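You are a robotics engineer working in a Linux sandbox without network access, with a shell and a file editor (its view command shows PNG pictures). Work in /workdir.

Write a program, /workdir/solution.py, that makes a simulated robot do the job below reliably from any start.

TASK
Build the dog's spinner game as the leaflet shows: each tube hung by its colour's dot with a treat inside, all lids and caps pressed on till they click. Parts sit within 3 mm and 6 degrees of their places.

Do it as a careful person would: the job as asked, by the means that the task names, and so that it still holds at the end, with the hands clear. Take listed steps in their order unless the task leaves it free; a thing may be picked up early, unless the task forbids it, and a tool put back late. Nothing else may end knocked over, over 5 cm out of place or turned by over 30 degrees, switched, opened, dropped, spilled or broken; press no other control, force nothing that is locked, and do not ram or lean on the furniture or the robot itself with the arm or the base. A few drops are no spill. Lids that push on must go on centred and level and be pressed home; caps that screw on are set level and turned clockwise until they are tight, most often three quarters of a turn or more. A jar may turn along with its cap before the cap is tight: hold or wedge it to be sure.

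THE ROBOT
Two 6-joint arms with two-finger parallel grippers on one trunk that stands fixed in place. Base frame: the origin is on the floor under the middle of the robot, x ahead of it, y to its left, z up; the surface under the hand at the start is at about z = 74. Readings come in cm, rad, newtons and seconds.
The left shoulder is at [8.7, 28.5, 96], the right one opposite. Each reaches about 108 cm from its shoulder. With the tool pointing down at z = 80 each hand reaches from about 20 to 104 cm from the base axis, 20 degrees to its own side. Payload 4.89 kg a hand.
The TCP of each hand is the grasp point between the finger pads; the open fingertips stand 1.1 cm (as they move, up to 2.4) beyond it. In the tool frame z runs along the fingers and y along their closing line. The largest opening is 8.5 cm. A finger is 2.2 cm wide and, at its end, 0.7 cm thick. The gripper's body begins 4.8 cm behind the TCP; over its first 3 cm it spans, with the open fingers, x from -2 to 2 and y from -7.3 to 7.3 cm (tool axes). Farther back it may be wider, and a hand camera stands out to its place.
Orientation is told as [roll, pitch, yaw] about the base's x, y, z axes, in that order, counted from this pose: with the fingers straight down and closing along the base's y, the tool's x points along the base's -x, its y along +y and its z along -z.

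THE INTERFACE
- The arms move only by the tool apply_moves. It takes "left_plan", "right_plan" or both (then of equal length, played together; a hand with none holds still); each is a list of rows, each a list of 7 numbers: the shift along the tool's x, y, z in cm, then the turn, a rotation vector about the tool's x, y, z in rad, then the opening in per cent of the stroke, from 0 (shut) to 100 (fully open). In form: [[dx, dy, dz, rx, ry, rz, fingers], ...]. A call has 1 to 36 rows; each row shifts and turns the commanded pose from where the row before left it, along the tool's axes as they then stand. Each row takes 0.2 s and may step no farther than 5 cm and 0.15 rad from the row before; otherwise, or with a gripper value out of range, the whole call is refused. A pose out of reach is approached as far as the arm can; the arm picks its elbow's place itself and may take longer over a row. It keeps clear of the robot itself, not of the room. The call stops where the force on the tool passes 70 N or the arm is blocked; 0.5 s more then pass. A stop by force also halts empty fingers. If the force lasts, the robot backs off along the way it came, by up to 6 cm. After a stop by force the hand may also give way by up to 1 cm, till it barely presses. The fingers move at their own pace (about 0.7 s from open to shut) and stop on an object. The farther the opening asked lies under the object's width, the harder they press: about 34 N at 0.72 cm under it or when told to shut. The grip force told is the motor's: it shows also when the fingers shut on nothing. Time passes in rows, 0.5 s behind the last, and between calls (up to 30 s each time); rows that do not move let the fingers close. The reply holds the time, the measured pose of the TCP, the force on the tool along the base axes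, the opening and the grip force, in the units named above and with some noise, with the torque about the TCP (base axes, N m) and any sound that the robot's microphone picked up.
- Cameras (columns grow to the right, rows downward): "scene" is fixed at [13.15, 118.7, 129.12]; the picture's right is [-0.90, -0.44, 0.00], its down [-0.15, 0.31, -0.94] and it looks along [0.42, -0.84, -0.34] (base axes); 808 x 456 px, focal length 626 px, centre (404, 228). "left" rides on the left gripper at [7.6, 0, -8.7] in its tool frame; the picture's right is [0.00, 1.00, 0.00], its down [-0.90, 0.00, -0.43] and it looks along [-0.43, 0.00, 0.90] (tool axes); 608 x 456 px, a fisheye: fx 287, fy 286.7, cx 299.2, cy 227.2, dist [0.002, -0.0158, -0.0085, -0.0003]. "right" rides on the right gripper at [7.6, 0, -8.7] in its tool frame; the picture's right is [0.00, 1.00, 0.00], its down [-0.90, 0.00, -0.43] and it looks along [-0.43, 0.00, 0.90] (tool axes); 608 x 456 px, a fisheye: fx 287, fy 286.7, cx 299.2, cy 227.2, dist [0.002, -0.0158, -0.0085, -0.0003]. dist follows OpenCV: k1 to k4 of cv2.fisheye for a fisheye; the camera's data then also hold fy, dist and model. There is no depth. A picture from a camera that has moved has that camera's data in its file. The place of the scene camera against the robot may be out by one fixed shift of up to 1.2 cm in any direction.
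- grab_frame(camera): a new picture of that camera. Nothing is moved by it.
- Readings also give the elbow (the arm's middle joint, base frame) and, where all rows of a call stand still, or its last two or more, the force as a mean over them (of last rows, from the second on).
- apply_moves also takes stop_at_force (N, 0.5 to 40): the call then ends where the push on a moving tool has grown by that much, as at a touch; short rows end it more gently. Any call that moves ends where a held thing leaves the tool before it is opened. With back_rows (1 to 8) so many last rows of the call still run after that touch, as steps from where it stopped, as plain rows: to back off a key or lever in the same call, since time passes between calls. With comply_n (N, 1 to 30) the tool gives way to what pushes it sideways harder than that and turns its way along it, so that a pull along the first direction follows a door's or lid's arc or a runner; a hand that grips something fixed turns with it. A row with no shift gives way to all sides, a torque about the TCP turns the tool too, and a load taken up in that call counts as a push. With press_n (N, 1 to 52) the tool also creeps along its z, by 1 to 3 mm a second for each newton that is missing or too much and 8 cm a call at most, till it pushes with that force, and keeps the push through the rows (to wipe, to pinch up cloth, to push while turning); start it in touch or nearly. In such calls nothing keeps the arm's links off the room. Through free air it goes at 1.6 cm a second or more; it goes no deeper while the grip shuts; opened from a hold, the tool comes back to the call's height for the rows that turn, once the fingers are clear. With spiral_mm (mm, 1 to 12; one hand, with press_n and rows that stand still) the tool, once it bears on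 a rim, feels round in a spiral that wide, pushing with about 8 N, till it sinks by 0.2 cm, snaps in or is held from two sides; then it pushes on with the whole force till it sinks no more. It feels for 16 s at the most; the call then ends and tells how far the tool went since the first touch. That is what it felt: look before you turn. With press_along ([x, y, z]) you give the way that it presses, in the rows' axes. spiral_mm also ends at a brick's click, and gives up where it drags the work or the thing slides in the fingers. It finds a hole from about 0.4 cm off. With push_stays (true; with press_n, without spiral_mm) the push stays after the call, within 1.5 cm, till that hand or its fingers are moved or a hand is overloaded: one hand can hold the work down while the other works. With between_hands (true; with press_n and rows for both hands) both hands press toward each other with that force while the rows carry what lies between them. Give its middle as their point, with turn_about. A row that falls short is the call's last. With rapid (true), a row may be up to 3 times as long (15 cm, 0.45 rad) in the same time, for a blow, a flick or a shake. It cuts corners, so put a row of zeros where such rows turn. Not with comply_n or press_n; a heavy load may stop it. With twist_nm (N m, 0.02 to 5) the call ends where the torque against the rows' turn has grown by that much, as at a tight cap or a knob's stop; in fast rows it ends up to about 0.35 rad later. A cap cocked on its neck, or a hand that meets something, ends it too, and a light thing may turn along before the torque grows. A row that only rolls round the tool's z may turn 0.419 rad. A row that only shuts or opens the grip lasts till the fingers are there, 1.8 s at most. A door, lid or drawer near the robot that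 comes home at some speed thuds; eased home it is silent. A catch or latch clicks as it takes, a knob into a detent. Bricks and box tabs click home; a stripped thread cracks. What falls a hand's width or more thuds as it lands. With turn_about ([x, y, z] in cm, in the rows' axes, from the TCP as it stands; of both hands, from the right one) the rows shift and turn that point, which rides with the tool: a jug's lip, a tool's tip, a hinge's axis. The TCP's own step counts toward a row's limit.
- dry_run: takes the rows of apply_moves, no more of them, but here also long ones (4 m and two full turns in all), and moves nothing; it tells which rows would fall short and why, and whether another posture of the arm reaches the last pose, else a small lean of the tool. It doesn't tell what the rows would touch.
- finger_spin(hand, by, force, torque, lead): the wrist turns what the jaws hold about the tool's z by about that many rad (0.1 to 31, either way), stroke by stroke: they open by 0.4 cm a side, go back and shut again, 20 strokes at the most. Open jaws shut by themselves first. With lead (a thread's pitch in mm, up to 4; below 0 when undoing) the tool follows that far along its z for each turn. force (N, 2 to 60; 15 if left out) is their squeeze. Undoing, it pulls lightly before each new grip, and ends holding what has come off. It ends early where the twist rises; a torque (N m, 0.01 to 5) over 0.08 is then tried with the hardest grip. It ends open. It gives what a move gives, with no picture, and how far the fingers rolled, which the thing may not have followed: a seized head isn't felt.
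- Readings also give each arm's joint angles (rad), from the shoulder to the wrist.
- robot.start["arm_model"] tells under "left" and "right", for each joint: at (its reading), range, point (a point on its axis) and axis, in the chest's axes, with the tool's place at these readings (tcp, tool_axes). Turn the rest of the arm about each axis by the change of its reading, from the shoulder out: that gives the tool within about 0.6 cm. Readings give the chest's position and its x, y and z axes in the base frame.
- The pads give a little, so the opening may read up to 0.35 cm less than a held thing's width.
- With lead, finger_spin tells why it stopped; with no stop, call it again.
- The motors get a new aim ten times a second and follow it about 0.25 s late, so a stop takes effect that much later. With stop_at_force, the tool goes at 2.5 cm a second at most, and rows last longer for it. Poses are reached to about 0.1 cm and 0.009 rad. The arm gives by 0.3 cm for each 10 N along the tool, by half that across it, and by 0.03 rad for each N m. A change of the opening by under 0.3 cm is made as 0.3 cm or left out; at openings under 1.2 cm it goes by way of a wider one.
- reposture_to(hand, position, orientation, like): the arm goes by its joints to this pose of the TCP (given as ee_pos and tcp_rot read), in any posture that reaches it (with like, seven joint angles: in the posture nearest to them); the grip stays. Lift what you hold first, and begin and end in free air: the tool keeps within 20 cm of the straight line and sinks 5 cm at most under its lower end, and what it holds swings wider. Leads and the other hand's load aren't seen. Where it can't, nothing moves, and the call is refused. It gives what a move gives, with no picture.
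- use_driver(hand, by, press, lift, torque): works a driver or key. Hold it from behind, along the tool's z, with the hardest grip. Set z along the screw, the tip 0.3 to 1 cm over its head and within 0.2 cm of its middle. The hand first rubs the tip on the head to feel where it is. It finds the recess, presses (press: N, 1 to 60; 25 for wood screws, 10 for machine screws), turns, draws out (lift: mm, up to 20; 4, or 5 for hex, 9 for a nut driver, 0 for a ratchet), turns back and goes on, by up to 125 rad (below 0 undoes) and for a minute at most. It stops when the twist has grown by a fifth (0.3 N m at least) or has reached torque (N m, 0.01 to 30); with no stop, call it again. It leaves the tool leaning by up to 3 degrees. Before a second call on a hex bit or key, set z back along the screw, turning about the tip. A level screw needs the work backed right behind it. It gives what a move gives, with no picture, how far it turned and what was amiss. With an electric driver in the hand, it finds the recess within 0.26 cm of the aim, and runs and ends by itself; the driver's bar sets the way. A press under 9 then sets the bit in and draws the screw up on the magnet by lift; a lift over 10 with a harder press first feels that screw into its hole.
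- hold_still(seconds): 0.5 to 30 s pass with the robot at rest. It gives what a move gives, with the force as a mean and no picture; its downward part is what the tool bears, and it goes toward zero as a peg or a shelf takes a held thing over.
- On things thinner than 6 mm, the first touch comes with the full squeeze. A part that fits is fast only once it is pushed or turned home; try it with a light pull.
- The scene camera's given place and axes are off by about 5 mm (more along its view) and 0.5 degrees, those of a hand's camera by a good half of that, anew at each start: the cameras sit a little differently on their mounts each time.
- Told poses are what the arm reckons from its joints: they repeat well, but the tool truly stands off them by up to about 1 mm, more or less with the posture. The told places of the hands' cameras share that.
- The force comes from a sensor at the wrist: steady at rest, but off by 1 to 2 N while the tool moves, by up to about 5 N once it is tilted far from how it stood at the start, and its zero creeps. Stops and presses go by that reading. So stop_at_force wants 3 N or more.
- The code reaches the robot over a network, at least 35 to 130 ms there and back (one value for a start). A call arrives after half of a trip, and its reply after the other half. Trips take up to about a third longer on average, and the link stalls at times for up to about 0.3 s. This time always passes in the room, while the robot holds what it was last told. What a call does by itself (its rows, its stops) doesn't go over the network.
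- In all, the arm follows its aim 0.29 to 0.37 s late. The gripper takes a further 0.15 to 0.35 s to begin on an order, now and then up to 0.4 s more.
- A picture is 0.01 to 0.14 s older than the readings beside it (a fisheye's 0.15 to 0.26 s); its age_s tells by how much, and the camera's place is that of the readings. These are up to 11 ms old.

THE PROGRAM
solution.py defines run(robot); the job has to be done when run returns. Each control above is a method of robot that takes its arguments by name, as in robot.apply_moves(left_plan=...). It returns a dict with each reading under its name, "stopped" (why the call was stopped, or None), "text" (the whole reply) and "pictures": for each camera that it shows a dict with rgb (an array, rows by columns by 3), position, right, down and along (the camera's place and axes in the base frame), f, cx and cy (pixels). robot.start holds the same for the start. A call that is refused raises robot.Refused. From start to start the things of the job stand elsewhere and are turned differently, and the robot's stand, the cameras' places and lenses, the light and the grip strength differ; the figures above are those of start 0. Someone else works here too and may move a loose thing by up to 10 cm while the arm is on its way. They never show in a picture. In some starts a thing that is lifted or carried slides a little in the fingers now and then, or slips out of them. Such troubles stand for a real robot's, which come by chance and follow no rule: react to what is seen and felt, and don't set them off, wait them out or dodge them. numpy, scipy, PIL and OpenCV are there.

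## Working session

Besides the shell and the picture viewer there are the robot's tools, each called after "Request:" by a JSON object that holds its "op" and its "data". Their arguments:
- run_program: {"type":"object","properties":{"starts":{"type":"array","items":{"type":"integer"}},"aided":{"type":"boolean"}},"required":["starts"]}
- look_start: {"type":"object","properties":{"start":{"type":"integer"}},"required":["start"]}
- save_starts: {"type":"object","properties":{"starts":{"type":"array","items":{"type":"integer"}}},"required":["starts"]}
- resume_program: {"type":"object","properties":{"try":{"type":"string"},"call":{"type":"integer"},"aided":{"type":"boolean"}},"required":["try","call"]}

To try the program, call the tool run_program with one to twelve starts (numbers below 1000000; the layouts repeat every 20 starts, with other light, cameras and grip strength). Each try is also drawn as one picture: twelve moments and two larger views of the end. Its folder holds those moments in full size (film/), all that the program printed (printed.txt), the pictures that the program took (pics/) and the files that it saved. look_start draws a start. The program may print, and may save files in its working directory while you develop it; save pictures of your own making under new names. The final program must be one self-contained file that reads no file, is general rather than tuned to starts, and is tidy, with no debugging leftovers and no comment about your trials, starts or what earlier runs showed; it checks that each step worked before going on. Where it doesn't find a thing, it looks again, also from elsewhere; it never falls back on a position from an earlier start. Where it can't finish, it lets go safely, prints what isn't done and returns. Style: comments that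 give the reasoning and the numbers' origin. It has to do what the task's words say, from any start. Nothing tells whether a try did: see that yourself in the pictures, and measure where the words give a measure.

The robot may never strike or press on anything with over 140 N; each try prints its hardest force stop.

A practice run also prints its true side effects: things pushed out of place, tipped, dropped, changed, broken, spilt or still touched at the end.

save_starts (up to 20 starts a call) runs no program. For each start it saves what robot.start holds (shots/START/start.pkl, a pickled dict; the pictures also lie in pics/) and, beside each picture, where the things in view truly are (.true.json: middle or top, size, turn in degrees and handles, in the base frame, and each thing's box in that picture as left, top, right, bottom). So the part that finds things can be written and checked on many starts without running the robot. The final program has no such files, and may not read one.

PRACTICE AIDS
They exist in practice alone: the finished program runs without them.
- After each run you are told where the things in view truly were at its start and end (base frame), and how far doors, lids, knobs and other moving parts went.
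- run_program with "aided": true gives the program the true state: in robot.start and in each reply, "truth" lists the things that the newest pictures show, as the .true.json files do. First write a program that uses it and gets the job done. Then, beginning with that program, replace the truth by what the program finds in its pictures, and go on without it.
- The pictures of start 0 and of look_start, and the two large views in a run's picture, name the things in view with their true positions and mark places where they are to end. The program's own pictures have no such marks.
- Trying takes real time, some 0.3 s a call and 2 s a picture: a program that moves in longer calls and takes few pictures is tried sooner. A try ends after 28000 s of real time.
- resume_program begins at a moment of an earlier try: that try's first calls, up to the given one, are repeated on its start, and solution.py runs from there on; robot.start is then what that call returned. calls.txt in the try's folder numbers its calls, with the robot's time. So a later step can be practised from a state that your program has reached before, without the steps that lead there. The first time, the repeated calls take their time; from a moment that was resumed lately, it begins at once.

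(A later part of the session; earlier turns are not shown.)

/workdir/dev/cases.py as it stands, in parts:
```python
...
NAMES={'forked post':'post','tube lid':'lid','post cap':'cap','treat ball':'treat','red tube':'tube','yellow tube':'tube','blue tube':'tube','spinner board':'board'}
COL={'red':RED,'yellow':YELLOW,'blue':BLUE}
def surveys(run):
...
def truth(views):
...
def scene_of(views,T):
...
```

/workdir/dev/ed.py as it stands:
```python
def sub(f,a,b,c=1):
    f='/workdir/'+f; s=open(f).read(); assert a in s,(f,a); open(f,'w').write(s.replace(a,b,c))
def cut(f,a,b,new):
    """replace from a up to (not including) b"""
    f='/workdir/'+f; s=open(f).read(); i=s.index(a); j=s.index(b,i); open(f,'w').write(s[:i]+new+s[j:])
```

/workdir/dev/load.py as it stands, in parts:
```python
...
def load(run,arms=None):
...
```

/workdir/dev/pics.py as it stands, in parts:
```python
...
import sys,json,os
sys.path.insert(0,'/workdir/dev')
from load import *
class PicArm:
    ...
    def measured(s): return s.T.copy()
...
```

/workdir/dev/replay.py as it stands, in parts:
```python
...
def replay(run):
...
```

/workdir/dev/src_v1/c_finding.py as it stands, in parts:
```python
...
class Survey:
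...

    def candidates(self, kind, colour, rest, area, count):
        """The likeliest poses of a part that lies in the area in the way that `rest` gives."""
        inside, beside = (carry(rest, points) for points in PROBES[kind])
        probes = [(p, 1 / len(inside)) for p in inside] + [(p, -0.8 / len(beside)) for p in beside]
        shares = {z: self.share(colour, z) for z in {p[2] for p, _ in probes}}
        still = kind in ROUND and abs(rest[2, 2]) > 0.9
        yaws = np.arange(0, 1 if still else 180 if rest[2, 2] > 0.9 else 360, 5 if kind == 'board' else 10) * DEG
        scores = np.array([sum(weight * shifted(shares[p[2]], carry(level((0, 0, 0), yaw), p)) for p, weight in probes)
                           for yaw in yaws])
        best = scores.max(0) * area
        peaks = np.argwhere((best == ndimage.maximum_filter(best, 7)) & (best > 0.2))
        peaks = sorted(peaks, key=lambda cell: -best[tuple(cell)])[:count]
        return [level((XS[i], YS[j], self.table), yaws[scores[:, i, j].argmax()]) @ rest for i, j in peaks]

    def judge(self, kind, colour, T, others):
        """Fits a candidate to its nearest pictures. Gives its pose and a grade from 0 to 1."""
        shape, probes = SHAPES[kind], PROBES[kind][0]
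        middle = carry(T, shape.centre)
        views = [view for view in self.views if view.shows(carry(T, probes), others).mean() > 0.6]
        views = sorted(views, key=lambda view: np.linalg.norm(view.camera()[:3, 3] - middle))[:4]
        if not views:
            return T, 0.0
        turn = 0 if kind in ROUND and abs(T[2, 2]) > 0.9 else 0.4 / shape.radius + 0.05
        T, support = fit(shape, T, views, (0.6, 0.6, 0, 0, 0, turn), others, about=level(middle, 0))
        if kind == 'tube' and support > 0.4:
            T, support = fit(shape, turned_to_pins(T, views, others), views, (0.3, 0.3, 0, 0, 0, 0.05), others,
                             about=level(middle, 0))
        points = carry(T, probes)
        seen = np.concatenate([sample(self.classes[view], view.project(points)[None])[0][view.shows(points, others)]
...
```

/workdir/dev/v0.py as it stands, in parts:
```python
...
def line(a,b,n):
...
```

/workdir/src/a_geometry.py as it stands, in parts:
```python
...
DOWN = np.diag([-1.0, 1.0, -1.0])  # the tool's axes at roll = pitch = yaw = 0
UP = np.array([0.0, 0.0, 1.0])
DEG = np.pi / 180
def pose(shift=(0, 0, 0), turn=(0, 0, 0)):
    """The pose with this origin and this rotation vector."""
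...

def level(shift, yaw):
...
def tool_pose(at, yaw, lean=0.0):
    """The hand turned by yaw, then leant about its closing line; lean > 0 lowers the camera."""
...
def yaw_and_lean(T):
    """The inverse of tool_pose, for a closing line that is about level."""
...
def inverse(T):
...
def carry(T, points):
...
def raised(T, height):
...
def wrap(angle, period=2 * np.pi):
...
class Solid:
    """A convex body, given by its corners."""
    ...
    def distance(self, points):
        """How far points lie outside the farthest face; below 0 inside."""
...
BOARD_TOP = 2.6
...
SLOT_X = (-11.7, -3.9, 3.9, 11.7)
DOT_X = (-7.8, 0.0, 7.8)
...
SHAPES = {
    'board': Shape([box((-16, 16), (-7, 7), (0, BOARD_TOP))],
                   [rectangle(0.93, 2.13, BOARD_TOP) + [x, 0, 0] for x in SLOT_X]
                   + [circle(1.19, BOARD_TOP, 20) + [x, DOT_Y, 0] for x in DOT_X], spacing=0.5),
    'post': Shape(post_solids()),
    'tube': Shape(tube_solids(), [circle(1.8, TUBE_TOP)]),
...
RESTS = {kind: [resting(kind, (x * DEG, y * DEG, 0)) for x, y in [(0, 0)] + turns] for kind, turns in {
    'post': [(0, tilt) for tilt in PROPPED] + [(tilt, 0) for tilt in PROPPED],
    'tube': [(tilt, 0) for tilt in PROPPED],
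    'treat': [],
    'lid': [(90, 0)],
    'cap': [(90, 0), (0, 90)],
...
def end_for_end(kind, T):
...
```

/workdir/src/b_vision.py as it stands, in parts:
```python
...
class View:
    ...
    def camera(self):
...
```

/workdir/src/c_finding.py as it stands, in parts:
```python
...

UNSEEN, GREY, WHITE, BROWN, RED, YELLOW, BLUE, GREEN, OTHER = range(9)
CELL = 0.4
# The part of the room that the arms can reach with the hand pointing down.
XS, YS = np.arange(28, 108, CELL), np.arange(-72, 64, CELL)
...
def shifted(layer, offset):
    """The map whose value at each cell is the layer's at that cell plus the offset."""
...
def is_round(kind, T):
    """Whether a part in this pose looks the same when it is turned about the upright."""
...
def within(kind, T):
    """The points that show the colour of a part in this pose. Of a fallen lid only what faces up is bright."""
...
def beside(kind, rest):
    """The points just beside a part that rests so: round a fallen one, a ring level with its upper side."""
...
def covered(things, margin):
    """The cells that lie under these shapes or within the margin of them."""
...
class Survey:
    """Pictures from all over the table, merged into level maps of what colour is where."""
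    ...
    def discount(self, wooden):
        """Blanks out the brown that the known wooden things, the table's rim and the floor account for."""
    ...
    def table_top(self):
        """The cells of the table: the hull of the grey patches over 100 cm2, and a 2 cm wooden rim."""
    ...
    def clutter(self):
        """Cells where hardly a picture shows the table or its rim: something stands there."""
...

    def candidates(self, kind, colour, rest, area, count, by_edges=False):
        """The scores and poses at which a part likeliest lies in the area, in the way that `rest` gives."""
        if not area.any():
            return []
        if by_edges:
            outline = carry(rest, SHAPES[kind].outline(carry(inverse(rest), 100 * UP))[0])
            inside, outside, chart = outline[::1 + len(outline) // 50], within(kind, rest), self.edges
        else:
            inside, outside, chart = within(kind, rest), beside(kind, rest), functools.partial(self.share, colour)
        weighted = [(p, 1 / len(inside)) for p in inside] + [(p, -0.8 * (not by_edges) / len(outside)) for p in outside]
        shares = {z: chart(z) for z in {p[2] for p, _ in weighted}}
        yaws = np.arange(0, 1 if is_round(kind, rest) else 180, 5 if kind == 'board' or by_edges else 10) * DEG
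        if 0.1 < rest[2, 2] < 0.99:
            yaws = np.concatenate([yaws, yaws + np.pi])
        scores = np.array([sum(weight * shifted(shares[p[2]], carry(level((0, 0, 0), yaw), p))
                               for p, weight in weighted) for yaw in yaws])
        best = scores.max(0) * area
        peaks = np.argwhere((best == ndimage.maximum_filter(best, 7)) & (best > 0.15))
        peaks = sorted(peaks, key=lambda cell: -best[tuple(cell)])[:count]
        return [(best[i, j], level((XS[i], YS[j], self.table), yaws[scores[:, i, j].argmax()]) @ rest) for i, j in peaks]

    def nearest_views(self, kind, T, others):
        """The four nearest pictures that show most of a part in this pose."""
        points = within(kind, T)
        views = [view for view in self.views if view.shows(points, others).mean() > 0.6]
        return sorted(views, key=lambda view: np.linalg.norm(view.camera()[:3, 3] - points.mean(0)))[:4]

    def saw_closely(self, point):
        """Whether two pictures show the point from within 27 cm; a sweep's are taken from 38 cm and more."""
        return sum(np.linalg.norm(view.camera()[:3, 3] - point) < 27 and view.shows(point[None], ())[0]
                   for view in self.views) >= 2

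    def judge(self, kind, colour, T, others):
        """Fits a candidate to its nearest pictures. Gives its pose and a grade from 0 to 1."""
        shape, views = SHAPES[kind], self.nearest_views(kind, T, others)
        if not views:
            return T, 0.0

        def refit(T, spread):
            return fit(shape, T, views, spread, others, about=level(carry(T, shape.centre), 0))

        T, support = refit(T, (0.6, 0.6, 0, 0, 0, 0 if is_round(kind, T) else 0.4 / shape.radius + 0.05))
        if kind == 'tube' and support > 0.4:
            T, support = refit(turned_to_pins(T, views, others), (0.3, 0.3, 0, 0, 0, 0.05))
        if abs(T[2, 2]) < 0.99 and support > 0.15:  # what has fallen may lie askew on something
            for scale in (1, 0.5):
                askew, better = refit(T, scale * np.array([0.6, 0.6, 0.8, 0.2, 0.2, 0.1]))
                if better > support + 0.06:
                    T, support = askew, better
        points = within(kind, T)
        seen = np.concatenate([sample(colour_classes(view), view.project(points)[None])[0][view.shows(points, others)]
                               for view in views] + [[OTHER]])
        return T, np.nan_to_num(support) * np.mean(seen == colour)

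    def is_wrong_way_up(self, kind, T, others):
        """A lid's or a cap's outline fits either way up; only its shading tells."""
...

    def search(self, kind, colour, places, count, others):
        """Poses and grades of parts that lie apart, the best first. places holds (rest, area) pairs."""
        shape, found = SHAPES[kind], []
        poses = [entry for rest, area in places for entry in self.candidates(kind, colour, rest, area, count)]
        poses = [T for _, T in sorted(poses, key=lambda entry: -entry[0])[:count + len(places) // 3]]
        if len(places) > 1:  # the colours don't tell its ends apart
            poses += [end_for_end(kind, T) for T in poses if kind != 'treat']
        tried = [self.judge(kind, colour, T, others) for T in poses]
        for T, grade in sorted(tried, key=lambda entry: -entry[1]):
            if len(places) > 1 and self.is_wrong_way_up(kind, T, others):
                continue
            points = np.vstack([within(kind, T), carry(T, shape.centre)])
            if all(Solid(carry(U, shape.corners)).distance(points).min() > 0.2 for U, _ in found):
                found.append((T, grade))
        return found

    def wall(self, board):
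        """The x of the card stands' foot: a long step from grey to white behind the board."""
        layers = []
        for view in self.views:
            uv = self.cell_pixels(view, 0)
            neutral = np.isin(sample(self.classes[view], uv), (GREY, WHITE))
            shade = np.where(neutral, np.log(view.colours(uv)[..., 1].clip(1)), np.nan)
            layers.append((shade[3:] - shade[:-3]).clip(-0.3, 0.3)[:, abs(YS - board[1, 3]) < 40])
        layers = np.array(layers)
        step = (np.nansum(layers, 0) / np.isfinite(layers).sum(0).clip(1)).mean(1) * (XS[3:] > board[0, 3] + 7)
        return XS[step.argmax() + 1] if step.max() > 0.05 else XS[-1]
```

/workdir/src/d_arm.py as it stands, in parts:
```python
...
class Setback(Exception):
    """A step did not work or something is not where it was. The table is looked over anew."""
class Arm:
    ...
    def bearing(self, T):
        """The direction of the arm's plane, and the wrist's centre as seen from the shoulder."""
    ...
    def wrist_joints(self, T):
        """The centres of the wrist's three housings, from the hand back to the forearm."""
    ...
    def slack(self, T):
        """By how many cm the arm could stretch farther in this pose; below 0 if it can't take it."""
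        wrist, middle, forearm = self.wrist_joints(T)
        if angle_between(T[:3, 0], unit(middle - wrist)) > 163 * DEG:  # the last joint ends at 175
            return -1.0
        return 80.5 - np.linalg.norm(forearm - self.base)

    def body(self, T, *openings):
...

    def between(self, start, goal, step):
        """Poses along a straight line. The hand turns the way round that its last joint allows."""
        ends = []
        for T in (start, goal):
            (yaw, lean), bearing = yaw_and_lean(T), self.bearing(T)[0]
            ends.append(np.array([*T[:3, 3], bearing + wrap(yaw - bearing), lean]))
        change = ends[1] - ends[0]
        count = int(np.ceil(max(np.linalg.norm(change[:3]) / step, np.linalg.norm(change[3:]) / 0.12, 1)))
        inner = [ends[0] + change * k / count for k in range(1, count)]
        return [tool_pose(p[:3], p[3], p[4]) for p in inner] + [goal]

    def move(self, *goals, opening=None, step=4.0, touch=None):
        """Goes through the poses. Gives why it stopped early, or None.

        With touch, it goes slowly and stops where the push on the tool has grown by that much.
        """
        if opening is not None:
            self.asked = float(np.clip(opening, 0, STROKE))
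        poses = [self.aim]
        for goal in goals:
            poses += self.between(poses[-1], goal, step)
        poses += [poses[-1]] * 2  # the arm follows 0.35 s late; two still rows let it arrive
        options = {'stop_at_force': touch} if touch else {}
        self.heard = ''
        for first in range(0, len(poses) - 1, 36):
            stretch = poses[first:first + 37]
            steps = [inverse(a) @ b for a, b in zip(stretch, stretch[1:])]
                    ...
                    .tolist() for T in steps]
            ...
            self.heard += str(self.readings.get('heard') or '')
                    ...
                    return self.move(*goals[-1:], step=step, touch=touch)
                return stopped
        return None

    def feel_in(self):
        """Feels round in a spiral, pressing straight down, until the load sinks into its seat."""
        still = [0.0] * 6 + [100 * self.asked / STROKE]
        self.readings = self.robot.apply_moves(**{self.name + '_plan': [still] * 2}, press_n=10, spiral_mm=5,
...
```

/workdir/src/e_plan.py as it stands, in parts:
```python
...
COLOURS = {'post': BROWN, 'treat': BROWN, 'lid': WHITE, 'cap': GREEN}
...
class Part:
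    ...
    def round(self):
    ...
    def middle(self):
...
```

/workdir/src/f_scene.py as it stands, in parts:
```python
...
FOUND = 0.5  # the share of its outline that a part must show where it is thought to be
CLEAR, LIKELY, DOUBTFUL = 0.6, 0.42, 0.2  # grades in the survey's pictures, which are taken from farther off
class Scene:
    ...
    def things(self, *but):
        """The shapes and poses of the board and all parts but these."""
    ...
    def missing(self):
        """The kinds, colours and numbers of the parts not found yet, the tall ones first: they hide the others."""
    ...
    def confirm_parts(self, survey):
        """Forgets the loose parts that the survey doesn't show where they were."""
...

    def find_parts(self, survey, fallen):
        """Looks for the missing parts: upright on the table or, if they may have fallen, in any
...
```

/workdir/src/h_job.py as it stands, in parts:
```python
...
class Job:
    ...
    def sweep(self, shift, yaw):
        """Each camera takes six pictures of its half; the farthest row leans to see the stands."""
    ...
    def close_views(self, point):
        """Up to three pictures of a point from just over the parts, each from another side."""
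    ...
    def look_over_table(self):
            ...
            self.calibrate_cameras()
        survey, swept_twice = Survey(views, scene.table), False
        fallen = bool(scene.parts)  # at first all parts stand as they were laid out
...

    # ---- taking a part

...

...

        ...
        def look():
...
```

```bash
cd /workdir && cp -r src dev/src_v2 && cat > /tmp/e1.py <<'E'
import sys; sys.path.insert(0,'/workdir/dev')
from ed import *
f='src/c_finding.py'
sub(f,"UNSEEN, GREY, WHITE, BROWN, RED, YELLOW, BLUE, GREEN, OTHER = range(9)\n","UNSEEN, GREY, WHITE, BROWN, RED, YELLOW, BLUE, GREEN, OTHER, EDGES = range(10)\n")
cut(f,"    def candidates(self","    def nearest_views",'''    def candidates(self, kind, colour, rest, area, count):
        """The scores and poses at which a part likeliest lies in the area, in the way that `rest` gives.
        With EDGES for its colour, it is sought by its outline as seen from above."""
        if not area.any():
            return []
        if colour == EDGES:
            outline = carry(rest, SHAPES[kind].outline(carry(inverse(rest), 100 * UP))[0])
            groups, chart = [(outline[::1 + len(outline) // 50], 1)], self.edges
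        else:
            groups, chart = [(within(kind, rest), 1), (beside(kind, rest), -0.8)], functools.partial(self.share, colour)
        weighted = [(p, weight / len(points)) for points, weight in groups for p in points]
        charts = {z: chart(z) for z in {p[2] for p, _ in weighted}}
        yaws = np.arange(0, 1 if is_round(kind, rest) else 180, 5 if kind == 'board' or colour == EDGES else 10) * DEG
        if 0.1 < rest[2, 2] < 0.99:
            yaws = np.concatenate([yaws, yaws + np.pi])
        scores = np.array([sum(weight * shifted(charts[p[2]], carry(level((0, 0, 0), yaw), p))
                               for p, weight in weighted) for yaw in yaws])
        best = scores.max(0) * area
        peaks = np.argwhere((best == ndimage.maximum_filter(best, 7)) & (best > 0.15))
        peaks = sorted(peaks, key=lambda cell: -best[tuple(cell)])[:count]
        return [(best[i, j], level((XS[i], YS[j], self.table), yaws[scores[:, i, j].argmax()]) @ rest) for i, j in peaks]

    def likeliest(self, kind, colour, places, count):
        """The poses of the best candidates of all places, which are pairs of a rest and an area."""
        found = [entry for rest, area in places for entry in self.candidates(kind, colour, rest, area, count)]
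        return [T for _, T in sorted(found, key=lambda entry: -entry[0])[:count + len(places) // 3]]

''')
cut(f,"    def saw_closely","    def judge","")
cut(f,"    def search(self","    def wall(self",'''    def search(self, kind, colour, poses, others, either_way_up):
        """Judges the candidates. Gives the poses and grades of those that lie apart, the best first."""
        shape, found = SHAPES[kind], []
        if either_way_up and kind != 'treat':  # the colours don't tell its ends apart
            poses = poses + [end_for_end(kind, T) for T in poses]
        for T, grade in sorted((self.judge(kind, colour, T, others) for T in poses), key=lambda entry: -entry[1]):
            if either_way_up and self.is_wrong_way_up(kind, T, others):
                continue
            points = np.vstack([within(kind, T), carry(T, shape.centre)])
            if all(Solid(carry(U, shape.corners)).distance(points).min() > 0.2 for U, _ in found):
                found.append((T, grade))
        return found

''')
f='src/f_scene.py'
s=open('/workdir/'+f).read(); i=s.index("    def find_parts(")
open('/workdir/'+f,'w').write(s[:i]+'''    def likely_poses(self, survey, kind, colour, count, fallen):
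        """Where a missing part may be: upright on the table or, if it may have fallen, in any way,
        also on the board or against a card stand."""
        board = [(SHAPES['board'], self.board)]
        area = self.top & (XS < self.wall + 4 * fallen)[:, None] & ~covered(self.things('board'), 0.6)
        if not fallen:
            return survey.likeliest(kind, colour, [(RESTS[kind][0], area & ~covered(board, 0))], count)
        on_table = [(rest, area & ~covered(board, -2)) for rest in RESTS[kind]]
        on_board = [(raised(rest, BOARD_TOP), area & covered(board, 0)) for rest in RESTS[kind]]
        if colour != BROWN:
            return survey.likeliest(kind, colour, on_table + on_board, count)
        # Wood on wood shows only by its edges, and these tell enough only where the part lies level or stands.
        survey.discount(board + [(part.shape, part.pose) for part in self.parts if part.colour == BROWN])
        level_on_board = [(rest, cells) for rest, cells in on_board if not 0.1 < rest[2, 2] < 0.99]
        return (survey.likeliest(kind, colour, on_table + on_board, count)
                + survey.likeliest(kind, EDGES, level_on_board, count))

    def find_parts(self, survey, fallen, inspected):
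        """Looks for the missing parts. One that may have fallen counts only once its place has been
        inspected from nearby. Gives the points that want such a look."""
        hints = []
        for kind, colour, count in self.missing():
            poses = self.likely_poses(survey, kind, colour, count + 2, fallen)
            for T, grade in survey.search(kind, colour, poses, self.things(), fallen)[:count + 3]:
                part = Part(kind, colour, T)
                seen_closely = any(np.linalg.norm((part.middle() - point)[:2]) < 6 for point in inspected)
                if count > 0 and (grade > FOUND and seen_closely if fallen else grade > LIKELY):
                    self.parts.append(part)
                    count -= 1
                elif count > 0 and grade > DOUBTFUL and not seen_closely:
                    hints.append(part.middle())
                    count -= grade > CLEAR  # then the weaker hints can wait
        self.clutter = survey.clutter() & ~covered(self.things(), 2.5)
        return hints
''')
f='src/h_job.py'
cut(f,"        survey, swept_twice = Survey","    # ---- taking a part",'''        survey, inspected, swept_twice = Survey(views, scene.table), [], False
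        scene.confirm_parts(survey)
        hints = scene.find_parts(survey, bool(scene.parts), inspected)  # at first all stand as they were laid out
        for _ in range(4):
            if not scene.missing() or swept_twice and not hints:
                break
            if hints:
                inspected += hints[:4]
                views = views + [view for point in hints[:4] for view in self.close_views(point)]
            else:
                views, swept_twice = views + self.sweep(8, 50 * DEG), True
            hints = scene.find_parts(Survey(views, scene.table), True, inspected)

''')
f='src/d_arm.py'
cut(f,"    def between(self","    def move(self",'''    def between(self, start, goal, step):
        """Poses along a straight line. The hand turns the way round that its last joint allows."""
        ends = []
        for T in (start, goal):
            (yaw, *tilts), bearing = Rotation.from_matrix(T[:3, :3] @ DOWN).as_euler('ZXY'), self.bearing(T)[0]
            ends.append(np.array([*T[:3, 3], bearing + wrap(yaw - bearing), *tilts]))
        change = ends[1] - ends[0]
        count = int(np.ceil(max(np.linalg.norm(change[:3]) / step, np.linalg.norm(change[3:]) / 0.12, 1)))
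        inner = [ends[0] + change * k / count for k in range(1, count)]
        return [pose(p[:3], Rotation.from_euler('ZXY', p[3:]).as_rotvec()) @ tool_pose((0, 0, 0), 0) for p in inner] + [goal]

''')
E
python3 /tmp/e1.py && python3 - <<'E'
import pickle,glob,numpy as np
# what the out-of-reach replies look like, and the joint ranges
import collections
K=collections.Counter()
for f in glob.glob('/workdir/runs/*/calls.pkl'):
    try: L=pickle.load(open(f,'rb'))
    except Exception: continue
    for n,(name,kw,r) in enumerate(L,1):
        for k,v in r.items():
            if k not in('t','aim','stopped','truth','chest position','chest axes','pictures','heard') and not k.startswith(('left_','right_')) and 'allow a turn' not in k: K[k]+=1; (K[k]<6) and print(f[-22:-10],n,k,v,r['stopped'])
print(K)
s=pickle.load(open('/workdir/shots/0/start.pkl','rb')); print(s['arm_model']['right'])
E
```

```text
/027_start24 5 taken  None
/027_start24 7 taken  None
/027_start24 9 taken  None
/027_start24 11 taken  None
/027_start24 13 taken  None
/027_start24 69 stopped in row 6 (left hand) the force on the tool changed by as much as was asked; the commanded pose now lies on the row's line, as far along as the tool got stopped in row 6 (left hand): the force on the tool changed by as much as was asked; the commanded pose now lies on the row's line, as far along as the tool got
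/027_start24 86 stopped in row 3 (right hand) the force on the tool changed by as much as was asked; the commanded pose now lies on the row's line, as far along as the tool got stopped in row 3 (right hand): the force on the tool changed by as much as was asked; the commanded pose now lies on the row's line, as far along as the tool got
/027_start24 107 stopped in row 2 (right hand) the force on the tool changed by as much as was asked; the commanded pose now lies on the row's line, as far along as the tool got stopped in row 2 (right hand): the force on the tool changed by as much as was asked; the commanded pose now lies on the row's line, as far along as the tool got
/027_start24 109 stopped in row 3 (right hand) the force on the tool changed by as much as was asked; the commanded pose now lies on the row's line, as far along as the tool got stopped in row 3 (right hand): the force on the tool changed by as much as was asked; the commanded pose now lies on the row's line, as far along as the tool got
/027_start24 129 stopped in row 2 (right hand) the force on the tool changed by as much as was asked; the commanded pose now lies on the row's line, as far along as the tool got stopped in row 2 (right hand): the force on the tool changed by as much as was asked; the commanded pose now lies on the row's line, as far along as the tool got
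/027_start24 131 stopped in row 2 (right hand) the force on the tool changed by as much as was asked; the commanded pose now lies on the row's line, as far along as the tool got stopped in row 2 (right hand): the force on the tool changed by as much as was asked; the commanded pose now lies on the row's line, as far along as the tool got
/027_start24 133 stopped in row 3 (right hand) the force on the tool changed by as much as was asked; the commanded pose now lies on the row's line, as far along as the tool got stopped in row 3 (right hand): the force on the tool changed by as much as was asked; the commanded pose now lies on the row's line, as far along as the tool got
/027_start24 195 stopped in row 6 (left hand) the force on the tool changed by as much as was asked; the commanded pose now lies on the row's line, as far along as the tool got stopped in row 6 (left hand): the force on the tool changed by as much as was asked; the commanded pose now lies on the row's line, as far along as the tool got
/027_start24 212 stopped in row 3 (right hand) the force on the tool changed by as much as was asked; the commanded pose now lies on the row's line, as far along as the tool got stopped in row 3 (right hand): the force on the tool changed by as much as was asked; the commanded pose now lies on the row's line, as far along as the tool got
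/032_start41 57 stopped in row 2 (right hand) the force on the tool changed by as much as was asked; the commanded pose now lies on the row's line, as far along as the tool got stopped in row 2 (right hand): the force on the tool changed by as much as was asked; the commanded pose now lies on the row's line, as far along as the tool got
/032_start41 58 the right tool went since the first touch [0.43, 0.2, -1.54] stopped in row 2 (right hand): it sank and bears again, or is held from two sides; the commanded pose is now the measured one
/032_start41 58 stopped in row 2 (right hand) it sank and bears again, or is held from two sides; the commanded pose is now the measured one stopped in row 2 (right hand): it sank and bears again, or is held from two sides; the commanded pose is now the measured one
/032_start41 73 the right tool went since the first touch [0.23, 0.11, -1.53] stopped in row 2 (right hand): it sank and bears again, or is held from two sides; the commanded pose is now the measured one
/032_start41 88 the right tool went since the first touch [0.04, 0.16, -1.65] stopped in row 2 (right hand): it sank and bears again, or is held from two sides; the commanded pose is now the measured one
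/032_start41 102 stopped in row 3 (right hand) the force on the tool changed by as much as was asked; the commanded pose now lies on the row's line, as far along as the tool got stopped in row 3 (right hand): the force on the tool changed by as much as was asked; the commanded pose now lies on the row's line, as far along as the tool got
/032_start41 117 the right tool went since the first touch [-0.31, 0.44, -0.07] None
/032_start41 124 the right tool went since the first touch [-0.01, 0.06, -1.89] stopped in row 2 (right hand): it sank and bears again, or is held from two sides; the commanded pose is now the measured one
/032_start41 140 stopped in row 4 (right hand) the force on the tool changed by as much as was asked; the commanded pose now lies on the row's line, as far along as the tool got stopped in row 4 (right hand): the force on the tool changed by as much as was asked; the commanded pose now lies on the row's line, as far along as the tool got
/032_start41 236 stopped in row 4 (left hand) the force on the tool changed by as much as was asked; the commanded pose now lies on the row's line, as far along as the tool got stopped in row 4 (left hand): the force on the tool changed by as much as was asked; the commanded pose now lies on the row's line, as far along as the tool got
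/032_start41 271 stopped in row 4 (left hand) the force on the tool changed by as much as was asked; the commanded pose now lies on the row's line, as far along as the tool got stopped in row 4 (left hand): the force on the tool changed by as much as was asked; the commanded pose now lies on the row's line, as far along as the tool got
/032_start41 299 stopped in row 5 (left hand) the force on the tool changed by as much as was asked; the commanded pose now lies on the row's line, as far along as the tool got stopped in row 5 (left hand): the force on the tool changed by as much as was asked; the commanded pose now lies on the row's line, as far along as the tool got
/032_start41 353 stopped in row 5 (left hand) the force on the tool changed by as much as was asked; the commanded pose now lies on the row's line, as far along as the tool got stopped in row 5 (left hand): the force on the tool changed by as much as was asked; the commanded pose now lies on the row's line, as far along as the tool got
/032_start41 393 stopped in row 2 (left hand) the force on the tool changed by as much as was asked; the commanded pose now lies on the row's line, as far along as the tool got stopped in row 2 (left hand): the force on the tool changed by as much as was asked; the commanded pose now lies on the row's line, as far along as the tool got
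/032_start41 394 the left tool went since the first touch [-0.03, 0.05, -0.75] stopped in row 2 (left hand): it sank and bears again, or is held from two sides; the commanded pose is now the measured one
/032_start41 394 stopped in row 2 (left hand) it sank and bears again, or is held from two sides; the commanded pose is now the measured one stopped in row 2 (left hand): it sank and bears again, or is held from two sides; the commanded pose is now the measured one
/032_start41 413 stopped in row 2 (left hand) the force on the tool changed by as much as was asked; the commanded pose now lies on the row's line, as far along as the tool got stopped in row 2 (left hand): the force on the tool changed by as much as was asked; the commanded pose now lies on the row's line, as far along as the tool got
/032_start41 414 the left tool went since the first touch [0.02, -0.03, -0.83] stopped in row 2 (left hand): it sank and bears again, or is held from two sides; the commanded pose is now the measured one
/032_start41 414 stopped in row 2 (left hand) it sank and bears again, or is held from two sides; the commanded pose is now the measured one stopped in row 2 (left hand): it sank and bears again, or is held from two sides; the commanded pose is now the measured one
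/032_start41 431 stopped in row 2 (left hand) the force on the tool changed by as much as was asked; the commanded pose now lies on the row's line, as far along as the tool got stopped in row 2 (left hand): the force on the tool changed by as much as was asked; the commanded pose now lies on the row's line, as far along as the tool got
/032_start41 432 the left tool went since the first touch [-0.4, -0.28, 0.03] None
/033_start53 100 stopped in row 5 (right hand) the force on the tool changed by as much as was asked; the commanded pose now lies on the row's line, as far along as the tool got stopped in row 5 (right hand): the force on the tool changed by as much as was asked; the commanded pose now lies on the row's line, as far along as the tool got
/033_start53 113 right hand out of reach, approached as far as the arm can row 1 (row 1: the arm would meet the robot's body; short by 0.7 cm and 0.0 rad) None
/033_start53 150 stopped in row 6 (right hand) the force on the tool changed by as much as was asked; the commanded pose now lies on the row's line, as far along as the tool got stopped in row 6 (right hand): the force on the tool changed by as much as was asked; the commanded pose now lies on the row's line, as far along as the tool got
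/033_start53 194 right hand out of reach, approached as far as the arm can row 1 (row 1: the arm would meet the robot's body; short by 3.3 cm and 0.0 rad) None
/033_start53 240 stopped in row 5 (right hand) the force on the tool changed by as much as was asked; the commanded pose now lies on the row's line, as far along as the tool got stopped in row 5 (right hand): the force on the tool changed by as much as was asked; the commanded pose now lies on the row's line, as far along as the tool got
/033_start53 254 stopped in row 4 (right hand) the force on the tool changed by as much as was asked; the commanded pose now lies on the row's line, as far along as the tool got stopped in row 4 (right hand): the force on the tool changed by as much as was asked; the commanded pose now lies on the row's line, as far along as the tool got
/033_start53 362 stopped in row 5 (left hand) the force on the tool changed by as much as was asked; the commanded pose now lies on the row's line, as far along as the tool got stopped in row 5 (left hand): the force on the tool changed by as much as was asked; the commanded pose now lies on the row's line, as far along as the tool got
/033_start53 376 stopped in row 3 (left hand) the force on the tool changed by as much as was asked; the commanded pose now lies on the row's line, as far along as the tool got stopped in row 3 (left hand): the force on the tool changed by as much as was asked; the commanded pose now lies on the row's line, as far along as the tool got
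/033_start53 492 stopped in row 5 (right hand) the force on the tool changed by as much as was asked; the commanded pose now lies on the row's line, as far along as the tool got stopped in row 5 (right hand): the force on the tool changed by as much as was asked; the commanded pose now lies on the row's line, as far along as the tool got
/033_start53 519 stopped in row 5 (right hand) the force on the tool changed by as much as was asked; the commanded pose now lies on the row's line, as far along as the tool got stopped in row 5 (right hand): the force on the tool changed by as much as was asked; the commanded pose now lies on the row's line, as far along as the tool got
/033_start53 611 stopped in row 4 (right hand) the force on the tool changed by as much as was asked; the commanded pose now lies on the row's line, as far along as the tool got stopped in row 4 (right hand): the force on the tool changed by as much as was asked; the commanded pose now lies on the row's line, as far along as the tool got
/027_start30 55 stopped in row 6 (right hand) the force on the tool changed by as much as was asked; the commanded pose now lies on the row's line, as far along as the tool got stopped in row 6 (right hand): the force on the tool changed by as much as was asked; the commanded pose now lies on the row's line, as far along as the tool got
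/026_start24 68 stopped in row 6 (left hand) the force on the tool changed by as much as was asked; the commanded pose now lies on the row's line, as far along as the tool got stopped in row 6 (left hand): the force on the tool changed by as much as was asked; the commanded pose now lies on the row's line, as far along as the tool got
/026_start24 312 stopped in row 6 (left hand) the force on the tool changed by as much as was asked; the commanded pose now lies on the row's line, as far along as the tool got stopped in row 6 (left hand): the force on the tool changed by as much as was asked; the commanded pose now lies on the row's line, as far along as the tool got
/033_start50 100 stopped in row 5 (right hand) the force on the tool changed by as much as was asked; the commanded pose now lies on the row's line, as far along as the tool got stopped in row 5 (right hand): the force on the tool changed by as much as was asked; the commanded pose now lies on the row's line, as far along as the tool got
/033_start50 322 stopped in row 6 (right hand) the force on the tool changed by as much as was asked; the commanded pose now lies on the row's line, as far along as the tool got stopped in row 6 (right hand): the force on the tool changed by as much as was asked; the commanded pose now lies on the row's line, as far along as the tool got
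/033_start50 331 stopped in row 4 (right hand) the held thing left the tool; the commanded pose is now the measured one stopped in row 4 (right hand): the held thing left the tool; the commanded pose is now the measured one
/033_start50 508 stopped in row 6 (right hand) the force on the tool changed by as much as was asked; the commanded pose now lies on the row's line, as far along as the tool got stopped in row 6 (right hand): the force on the tool changed by as much as was asked; the commanded pose now lies on the row's line, as far along as the tool got
/023_start25 57 stopped in row 4 (right hand) the force on the tool changed by as much as was asked; the commanded pose now lies on the row's line, as far along as the tool got stopped in row 4 (right hand): the force on the tool changed by as much as was asked; the commanded pose now lies on the row's line, as far along as the tool got
/032_start40 58 stopped in row 4 (left hand) the force on the tool changed by as much as was asked; the commanded pose now lies on the row's line, as far along as the tool got stopped in row 4 (left hand): the force on the tool changed by as much as was asked; the commanded pose now lies on the row's line, as far along as the tool got
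/032_start40 296 stopped in row 5 (left hand) the force on the tool changed by as much as was asked; the commanded pose now lies on the row's line, as far along as the tool got stopped in row 5 (left hand): the force on the tool changed by as much as was asked; the commanded pose now lies on the row's line, as far along as the tool got
/032_start40 331 stopped in row 4 (left hand) the force on the tool changed by as much as was asked; the commanded pose now lies on the row's line, as far along as the tool got stopped in row 4 (left hand): the force on the tool changed by as much as was asked; the commanded pose now lies on the row's line, as far along as the tool got
/032_start40 364 stopped in row 4 (left hand) the force on the tool changed by as much as was asked; the commanded pose now lies on the row's line, as far along as the tool got stopped in row 4 (left hand): the force on the tool changed by as much as was asked; the commanded pose now lies on the row's line, as far along as the tool got
/032_start40 384 stopped in row 3 (left hand) the force on the tool changed by as much as was asked; the commanded pose now lies on the row's line, as far along as the tool got stopped in row 3 (left hand): the force on the tool changed by as much as was asked; the commanded pose now lies on the row's line, as far along as the tool got
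/032_start40 404 stopped in row 3 (left hand) the force on the tool changed by as much as was asked; the commanded pose now lies on the row's line, as far along as the tool got stopped in row 3 (left hand): the force on the tool changed by as much as was asked; the commanded pose now lies on the row's line, as far along as the tool got
/032_start40 425 stopped in row 3 (left hand) the force on the tool changed by as much as was asked; the commanded pose now lies on the row's line, as far along as the tool got stopped in row 3 (left hand): the force on the tool changed by as much as was asked; the commanded pose now lies on the row's line, as far along as the tool got
/032_start40 446 the left tool went since the first touch [-0.17, -0.43, 0.03] None
/033_start48 106 stopped in row 6 (right hand) the force on the tool changed by as much as was asked; the commanded pose now lies on the row's line, as far along as the tool got stopped in row 6 (right hand): the force on the tool changed by as much as was asked; the commanded pose now lies on the row's line, as far along as the tool got
/033_start48 192 stopped in row 5 (left hand) the force on the tool changed by as much as was asked; the commanded pose now lies on the row's line, as far along as the tool got stopped in row 5 (left hand): the force on the tool changed by as much as was asked; the commanded pose now lies on the row's line, as far along as the tool got
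/027_start22 56 stopped in row 6 (left hand) the force on the tool changed by as much as was asked; the commanded pose now lies on the row's line, as far along as the tool got stopped in row 6 (left hand): the force on the tool changed by as much as was asked; the commanded pose now lies on the row's line, as far along as the tool got
/023_start31 59 the left tool went since the first touch [0.27, 0.19, -1.54] stopped in row 2 (left hand): it sank and bears again, or is held from two sides; the commanded pose is now the measured one
/023_start31 227 stopped in row 3 (left hand) the force on the tool changed by as much as was asked; the commanded pose now lies on the row's line, as far along as the tool got stopped in row 3 (left hand): the force on the tool changed by as much as was asked; the commanded pose now lies on the row's line, as far along as the tool got
/023_start31 383 stopped in row 7 (left hand) the force on the tool changed by as much as was asked; the commanded pose now lies on the row's line, as far along as the tool got stopped in row 7 (left hand): the force on the tool changed by as much as was asked; the commanded pose now lies on the row's line, as far along as the tool got
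/033_start49 520 left hand out of reach, approached as far as the arm can row 4 (row 4: the arm would meet the robot's body; short by 3.0 cm and 0.0 rad) None
/033_start49 580 left hand out of reach, approached as far as the arm can row 2 (row 2: the arm would meet the robot's body; short by 1.4 cm and 0.0 rad) None
/032_start45 116 stopped in row 14 (right hand) the held thing left the tool; the commanded pose is now the measured one stopped in row 14 (right hand): the held thing left the tool; the commanded pose is now the measured one
/031_start22 621 left hand out of reach, approached as far as the arm can row 3 (row 3: the arm would meet the robot's body; short by 1.6 cm and 0.0 rad) None
/031_start22 717 left hand out of reach, approached as far as the arm can row 1 (row 1: the arm would meet the robot's body; short by 0.2 cm and 0.052 rad) None
Counter({'taken': 5531, 'stopped in row 2 (right hand)': 164, 'stopped in row 3 (right hand)': 128, 'the right tool went since the first touch': 71, 'stopped in row 3 (left hand)': 61, 'stopped in row 2 (left hand)': 51, 'stopped in row 4 (right hand)': 32, 'stopped in row 5 (left hand)': 26, 'the left tool went since the first touch': 25, 'stopped in row 5 (right hand)': 25, 'stopped in row 4 (left hand)': 17, 'stopped in row 6 (left hand)': 15, 'stopped in row 6 (right hand)': 9, 'left hand out of reach, approached as far as the arm can': 4, 'right hand out of reach, approached as far as the arm can': 2, 'stopped in row 7 (left hand)': 1, 'stopped in row 14 (right hand)': 1})
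{'at': [0.33667, 0.31835, 0.0, 1.57481, 1.89264, 1.5708, 0.33667], 'range': [[-2.96706, 2.96706], [-1.65806, 1.95477], [0.0, 0.0], [0.03491, 2.86234], [-1.15192, 4.76475], [-2.96706, 2.96706], [-3.05433, 3.05433]], 'point': [[6.0, -42.0, 0.0], [1.44, -28.97, 0.0], [1.44, -28.97, 0.0], [18.32, -36.95, 40.37], [53.42, -24.66, 27.95], [49.22, -12.67, 27.95], [58.66, -9.37, 17.95]], 'axis': [[0.0, 0.0, 1.0], [-0.3304, 0.9439, 0.0], [0.0, 0.0, 0.0], [-0.3304, 0.9439, 0.0], [0.3304, -0.9439, 0.0], [-0.9439, -0.3304, 0.0003], [-0.0003, -0.0001, -1.0]], 'slides': [False, False, False, False, False, False, False], 'tcp': [58.65, -9.37, 3.74], 'tool_axes': [[-1.0, 0.0, 0.0003], [0.0, 1.0, -0.0001], [-0.0003, -0.0001, -1.0]]}
```

```bash
cd /workdir && cat > /tmp/o.py <<'E'
import sys; sys.path.insert(0,'/workdir/dev')
from t8 import *
j=Job(Rb); A={a.name:a for a in j.arms}
rows=[]
for f in sorted(glob.glob('/workdir/runs/03*/calls.pkl')):
    L=pickle.load(open(f,'rb'))
    for n,(name,kw,r) in enumerate(L,1):
        for h in A:
            if h+'_plan' in kw and 'aim' in r:
                a=A[h]; a.readings=r; M=a.measured(); bad=[v for k,v in r.items() if 'out of reach' in k]
                d=lambda T:np.linalg.norm(a.wrist_joints(T)[2]-a.base)
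                if bad: print(f[-21:-10],n,h,'aim',r['aim'][:3,3].round(),np.degrees(yaw_and_lean(r['aim'])).round(),'d aim',round(d(r['aim']),1),'d at',round(d(M),1),'q',np.degrees(r[h+'_joint angles']).round(),'wrist',(a.wrist_joints(M)[0]-a.base).round())
                else: rows.append((d(M),*np.degrees(r[h+'_joint angles']),*M[:3,3],*np.degrees(yaw_and_lean(M))))
rows=np.array(sorted(rows)); print(rows[:400:25].round())
E
python3 /tmp/o.py
```

```text
031_start22 621 left aim [45. 35. 78.] [-0. 35.] d aim 15.1 d at 15.3 q [-16.   5.   0. 159. 197.  81. -13.] wrist [26. -7. 10.]
031_start22 717 left aim [46. 36. 76.] [ 0. 45.] d aim 15.8 d at 15.3 q [-18.  -6.   0. 159. 193.  78. -13.] wrist [24. -6. 14.]
033_start49 520 left aim [37. 29. 77.] [29. 35.] d aim 15.4 d at 15.3 q [ 17.  12.   0. 159. 197. 115.  41.] wrist [ 19. -20.   7.]
033_start49 580 left aim [37. 29. 77.] [-150.  -45.] d aim 16.6 d at 15.1 q [  23.    8.    0.  159.  199.  124. -137.] wrist [ 16. -21.   9.]
033_start53 113 right aim [ 47. -50.  83.] [-3. 45.] d aim 12.3 d at 15.0 q [-49. -13.   0. 159. 182.  60. -36.] wrist [23. -6. 15.]
033_start53 194 right aim [ 45. -49.  83.] [-8. 45.] d aim 10.7 d at 15.3 q [-49. -24.   0. 159. 172.  63. -32.] wrist [22. -5. 17.]
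[[  15.  -49.  -13.    0.  159.  182.   60.  -36.   47.  -50.   93.   -4.   45.]
 [  20.  -17.   10.    0.  152.  203.   69.  158.   53.  -33.   90. -167.  -45.]
 [  24.  -40.  -25.    0.  147.  121.   90. -110.   34.  -48.   90.   70.    0.]
 [  25.  -39.  -22.    0.  145.  123.   90.  -39.   35.  -48.   90.   -0.    0.]
 [  26.  -16.   -1.    0.  143.  141.   90.    3.   42.  -39.   84.  -19.   -0.]
 [  27.  -15.   16.    0.  142.  157.   90.  -20.   45.   38.   77.   -5.   -0.]
 [  29.   -6.  -11.    0.  139.  127.   90.  -76.   40.   32.   90.  -70.    0.]
 [  30.  -10.    6.    0.  137.  185.   73.  -17.   60.  -31.   97.   14.   45.]
 [  32.  -13.    6.    0.  134.  141.   90.   65.   48.  -38.   84.  -78.   -0.]
 [  32.  -24.   -5.    0.  133.  129.   90.   46.   45.  -45.   90.  -70.    0.]
 [  34.  -50.   -3.    0.  132.  128.   90. -120.   41.  -63.   90.   70.    0.]
 [  35.   -5.   10.    0.  130.  140.   90.  -43.   50.  -32.   84.   38.    0.]
 [  35.  -16.   11.    0.  129.  140.   90.   -7.   52.  -41.   84.   -9.    0.]
 [  37.  -13.   24.    0.  127.  151.   90.    7.   54.   39.   77.   20.    0.]
 [  37.    4.   24.    0.  127.  151.   90.   39.   52.   26.   76.   35.    0.]
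 [  37.    5.   16.    0.  126.  142.   90.  -29.   50.  -25.   82.   34.   -0.]]
```

```bash
cd /workdir && cat > /tmp/e2.py <<'E'
import sys; sys.path.insert(0,'/workdir/dev')
from ed import *
f='src/d_arm.py'
sub(f,'''        """By how many cm the arm could stretch farther in this pose; below 0 if it can't take it."""''',
'''        """By how many cm the arm could stretch or fold farther in this pose; below 0 if it can't take it."""''')
sub(f,"        return 80.5 - np.linalg.norm(forearm - self.base)\n",'''        stretch = np.linalg.norm(forearm - self.base)
        return min(80.5 - stretch, stretch - 16.5)  # folded to 15, the two links meet
''')
sub(f,'''                return stopped
        return None
''','''                return stopped
            if 'out of reach' in self.readings['text'] and np.linalg.norm((self.measured() - self.aim)[:3, 3]) > 0.5:
                self.aim = self.measured()
                raise Setback(f'a pose is out of the {self.name} arm\\'s reach')
        return None
''')
E
python3 /tmp/e2.py
cat > dev/scenes.py <<'E'
"""Recorded drop cases -> scenes (rest from truth, the fallen part by find_parts), pickled to v/scenes/."""
from cases import *
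os.makedirs('/workdir/v/scenes',exist_ok=True)
for run in sys.argv[1:]:
    run,_,only=run.partition(':'); V,_,_=replay(run)
    for a,b in surveys(run):
        if only and a!=int(only): continue
        views=[v for n,v in V.items() if a<n<=b]; s,targets=scene_of(views,truth(views))
        if not targets: continue
        t0=time.time(); kind=NAMES[targets[0]['name']]; colour=COL.get(targets[0]['name'].split()[0]) or COLOURS[kind]
        s.missing=lambda:[(kind,colour,len(targets)-len(s.parts)+n0)] if len(s.parts)-n0<len(targets) else []; n0=len(s.parts)
        sv=Survey(views[:12],s.table); s.top=sv.table_top(); s.wall=sv.wall(s.board)
        hints=s.find_parts(sv,True,[]); near=lambda p:min(np.linalg.norm(p-t['centre']) for t in targets)
        out='hints '+str([round(near(h),1) for h in hints])
        close=[v for v in views[12:] if any(np.linalg.norm(v.camera()[:3,3]-t['centre'])<31 for t in targets)][:6]
        s.find_parts(Survey(views[:12]+close,s.table),True,[np.array(t['centre']) for t in targets])
        print(run[-7:],a,[(np.round(t['centre']).tolist(),t['tilt']) for t in targets],out,'close',len(close),'found',[(round(near(p.middle()),1),round(np.degrees(np.arccos(p.pose[2,2])))) for p in s.parts[n0:]],round(time.time()-t0),flush=True)
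        del s.missing
        for p in s.parts:
            if p.place is not None and p.kind in('post','cap'): p.place=int(np.argmin(abs(np.array(SLOT_X)-carry(inverse(s.board),p.pose[:3,3])[0])))
            elif p.place is not None: p.place=int(np.argmin(abs(np.array(DOT_X)-carry(inverse(s.board),p.pose[:3,3])[0])))
        d=dict(s.__dict__); d['parts']=[(p.kind,p.colour,p.pose,p.place) for p in s.parts]; pickle.dump(d,open(f'/workdir/v/scenes/{run[-2:]}_{a}.pkl','wb'))
E
(cd dev; python3 scenes.py 033_start48 033_start49 033_start50 032_start47 > /tmp/s1.txt 2>&1 & python3 scenes.py 033_start51 033_start52 033_start53 032_start45 > /tmp/s2.txt 2>&1; wait); cat /tmp/s1.txt /tmp/s2.txt | cut -c1-200
```

```text
Still running in the background as job /tmp/bash_jobs.1000/2cbeb1096cac (pid 8821).
```

```bash
cat /tmp/s1.txt /tmp/s2.txt | cut -c1-200
```

```text
start48 56 [([54.0, 2.0, 75.0], 90)] hints [np.float64(0.1)] close 6 found [(np.float64(0.1), 90)] 94
start48 134 [([65.0, -47.0, 75.0], 90)] hints [np.float64(0.0)] close 3 found [(np.float64(0.1), 90)] 90
start48 202 [([51.0, -1.0, 75.0], 90)] hints [np.float64(0.1)] close 3 found [(np.float64(0.1), 90)] 90
start48 274 [([65.0, -67.0, 76.0], 106)] hints [np.float64(0.2)] close 3 found [(np.float64(0.1), 107)] 91
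start49 56 [([65.0, -28.0, 76.0], 90)] hints [np.float64(0.1)] close 3 found [(np.float64(0.0), 89)] 76
start49 150 [([65.0, 2.0, 78.0], 90)] hints [np.float64(0.2)] close 3 found [(np.float64(0.1), 90)] 83
start49 209 [([65.0, 2.0, 78.0], 90), ([62.0, -25.0, 77.0], 111)] hints [np.float64(0.2), np.float64(0.1)] close 6 found [(np.float64(0.1), 90), (np.float64(0.3), 70)] 94
start50 56 [([86.0, -42.0, 75.0], 90)] hints [np.float64(0.1)] close 3 found [(np.float64(0.1), 91)] 93
start50 141 [([56.0, -28.0, 75.0], 90)] hints [np.float64(0.1)] close 6 found [(np.float64(0.1), 90)] 79
start50 259 [([68.0, -31.0, 75.0], 90), ([56.0, -32.0, 75.0], 90)] hints [np.float64(0.1), np.float64(0.0)] close 6 found [(np.float64(0.0), 90), (np.float64(0.1), 90)] 90
start50 331 [([56.0, -32.0, 75.0], 90)] hints [np.float64(0.1)] close 3 found [(np.float64(0.1), 90)] 92
start50 464 [([58.0, -18.0, 75.0], 90)] hints [np.float64(0.0)] close 3 found [(np.float64(0.0), 90)] 88
start47 145 [([86.0, -8.0, 76.0], 88)] hints [np.float64(0.1)] close 6 found [(np.float64(0.1), 88)] 49
start47 205 [([86.0, -8.0, 76.0], 88)] hints [np.float64(0.1)] close 6 found [(np.float64(0.1), 88)] 50
start51 57 [([84.0, 10.0, 80.0], 39)] hints [np.float64(0.5)] close 4 found [(np.float64(0.1), 38)] 94
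start51 161 [([84.0, 10.0, 80.0], 39), ([65.0, -29.0, 76.0], 90)] hints [np.float64(0.2), np.float64(0.1)] close 6 found [(np.float64(0.1), 90), (np.float64(0.1), 39)] 98
start51 317 [([67.0, -27.0, 75.0], 90), ([84.0, 10.0, 80.0], 39)] hints [np.float64(0.1), np.float64(0.4)] close 6 found [(np.float64(0.1), 38), (np.float64(0.0), 91)] 100
start52 57 [([57.0, 13.0, 75.0], 90)] hints [np.float64(0.1)] close 3 found [(np.float64(0.1), 91)] 89
start52 150 [([68.0, -32.0, 76.0], 90)] hints [np.float64(0.1)] close 3 found [(np.float64(0.1), 90)] 68
start52 238 [([61.0, 12.0, 75.0], 90)] hints [np.float64(0.1)] close 3 found [(np.float64(0.1), 90)] 83
start52 312 [([81.0, -12.0, 76.0], 77)] hints [np.float64(0.1)] close 3 found [(np.float64(0.1), 78)] 90
start52 386 [([81.0, -12.0, 76.0], 77)] hints [np.float64(0.1)] close 3 found [(np.float64(0.1), 78)] 92
start53 56 [([75.0, -46.0, 76.0], 90)] hints [np.float64(0.1)] close 3 found [(np.float64(0.0), 90)] 87
start53 267 [([42.0, 4.0, 75.0], 90)] hints [np.float64(0.1)] close 3 found [(np.float64(0.1), 89)] 82
start53 390 [([56.0, -44.0, 76.0], 90)] hints [np.float64(0.0)] close 5 found [(np.float64(0.1), 90)] 88
start45 116 [([80.0, 2.0, 75.0], 90)] hints [np.float64(0.0)] close 5 found [(np.float64(0.1), 90)] 88
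```

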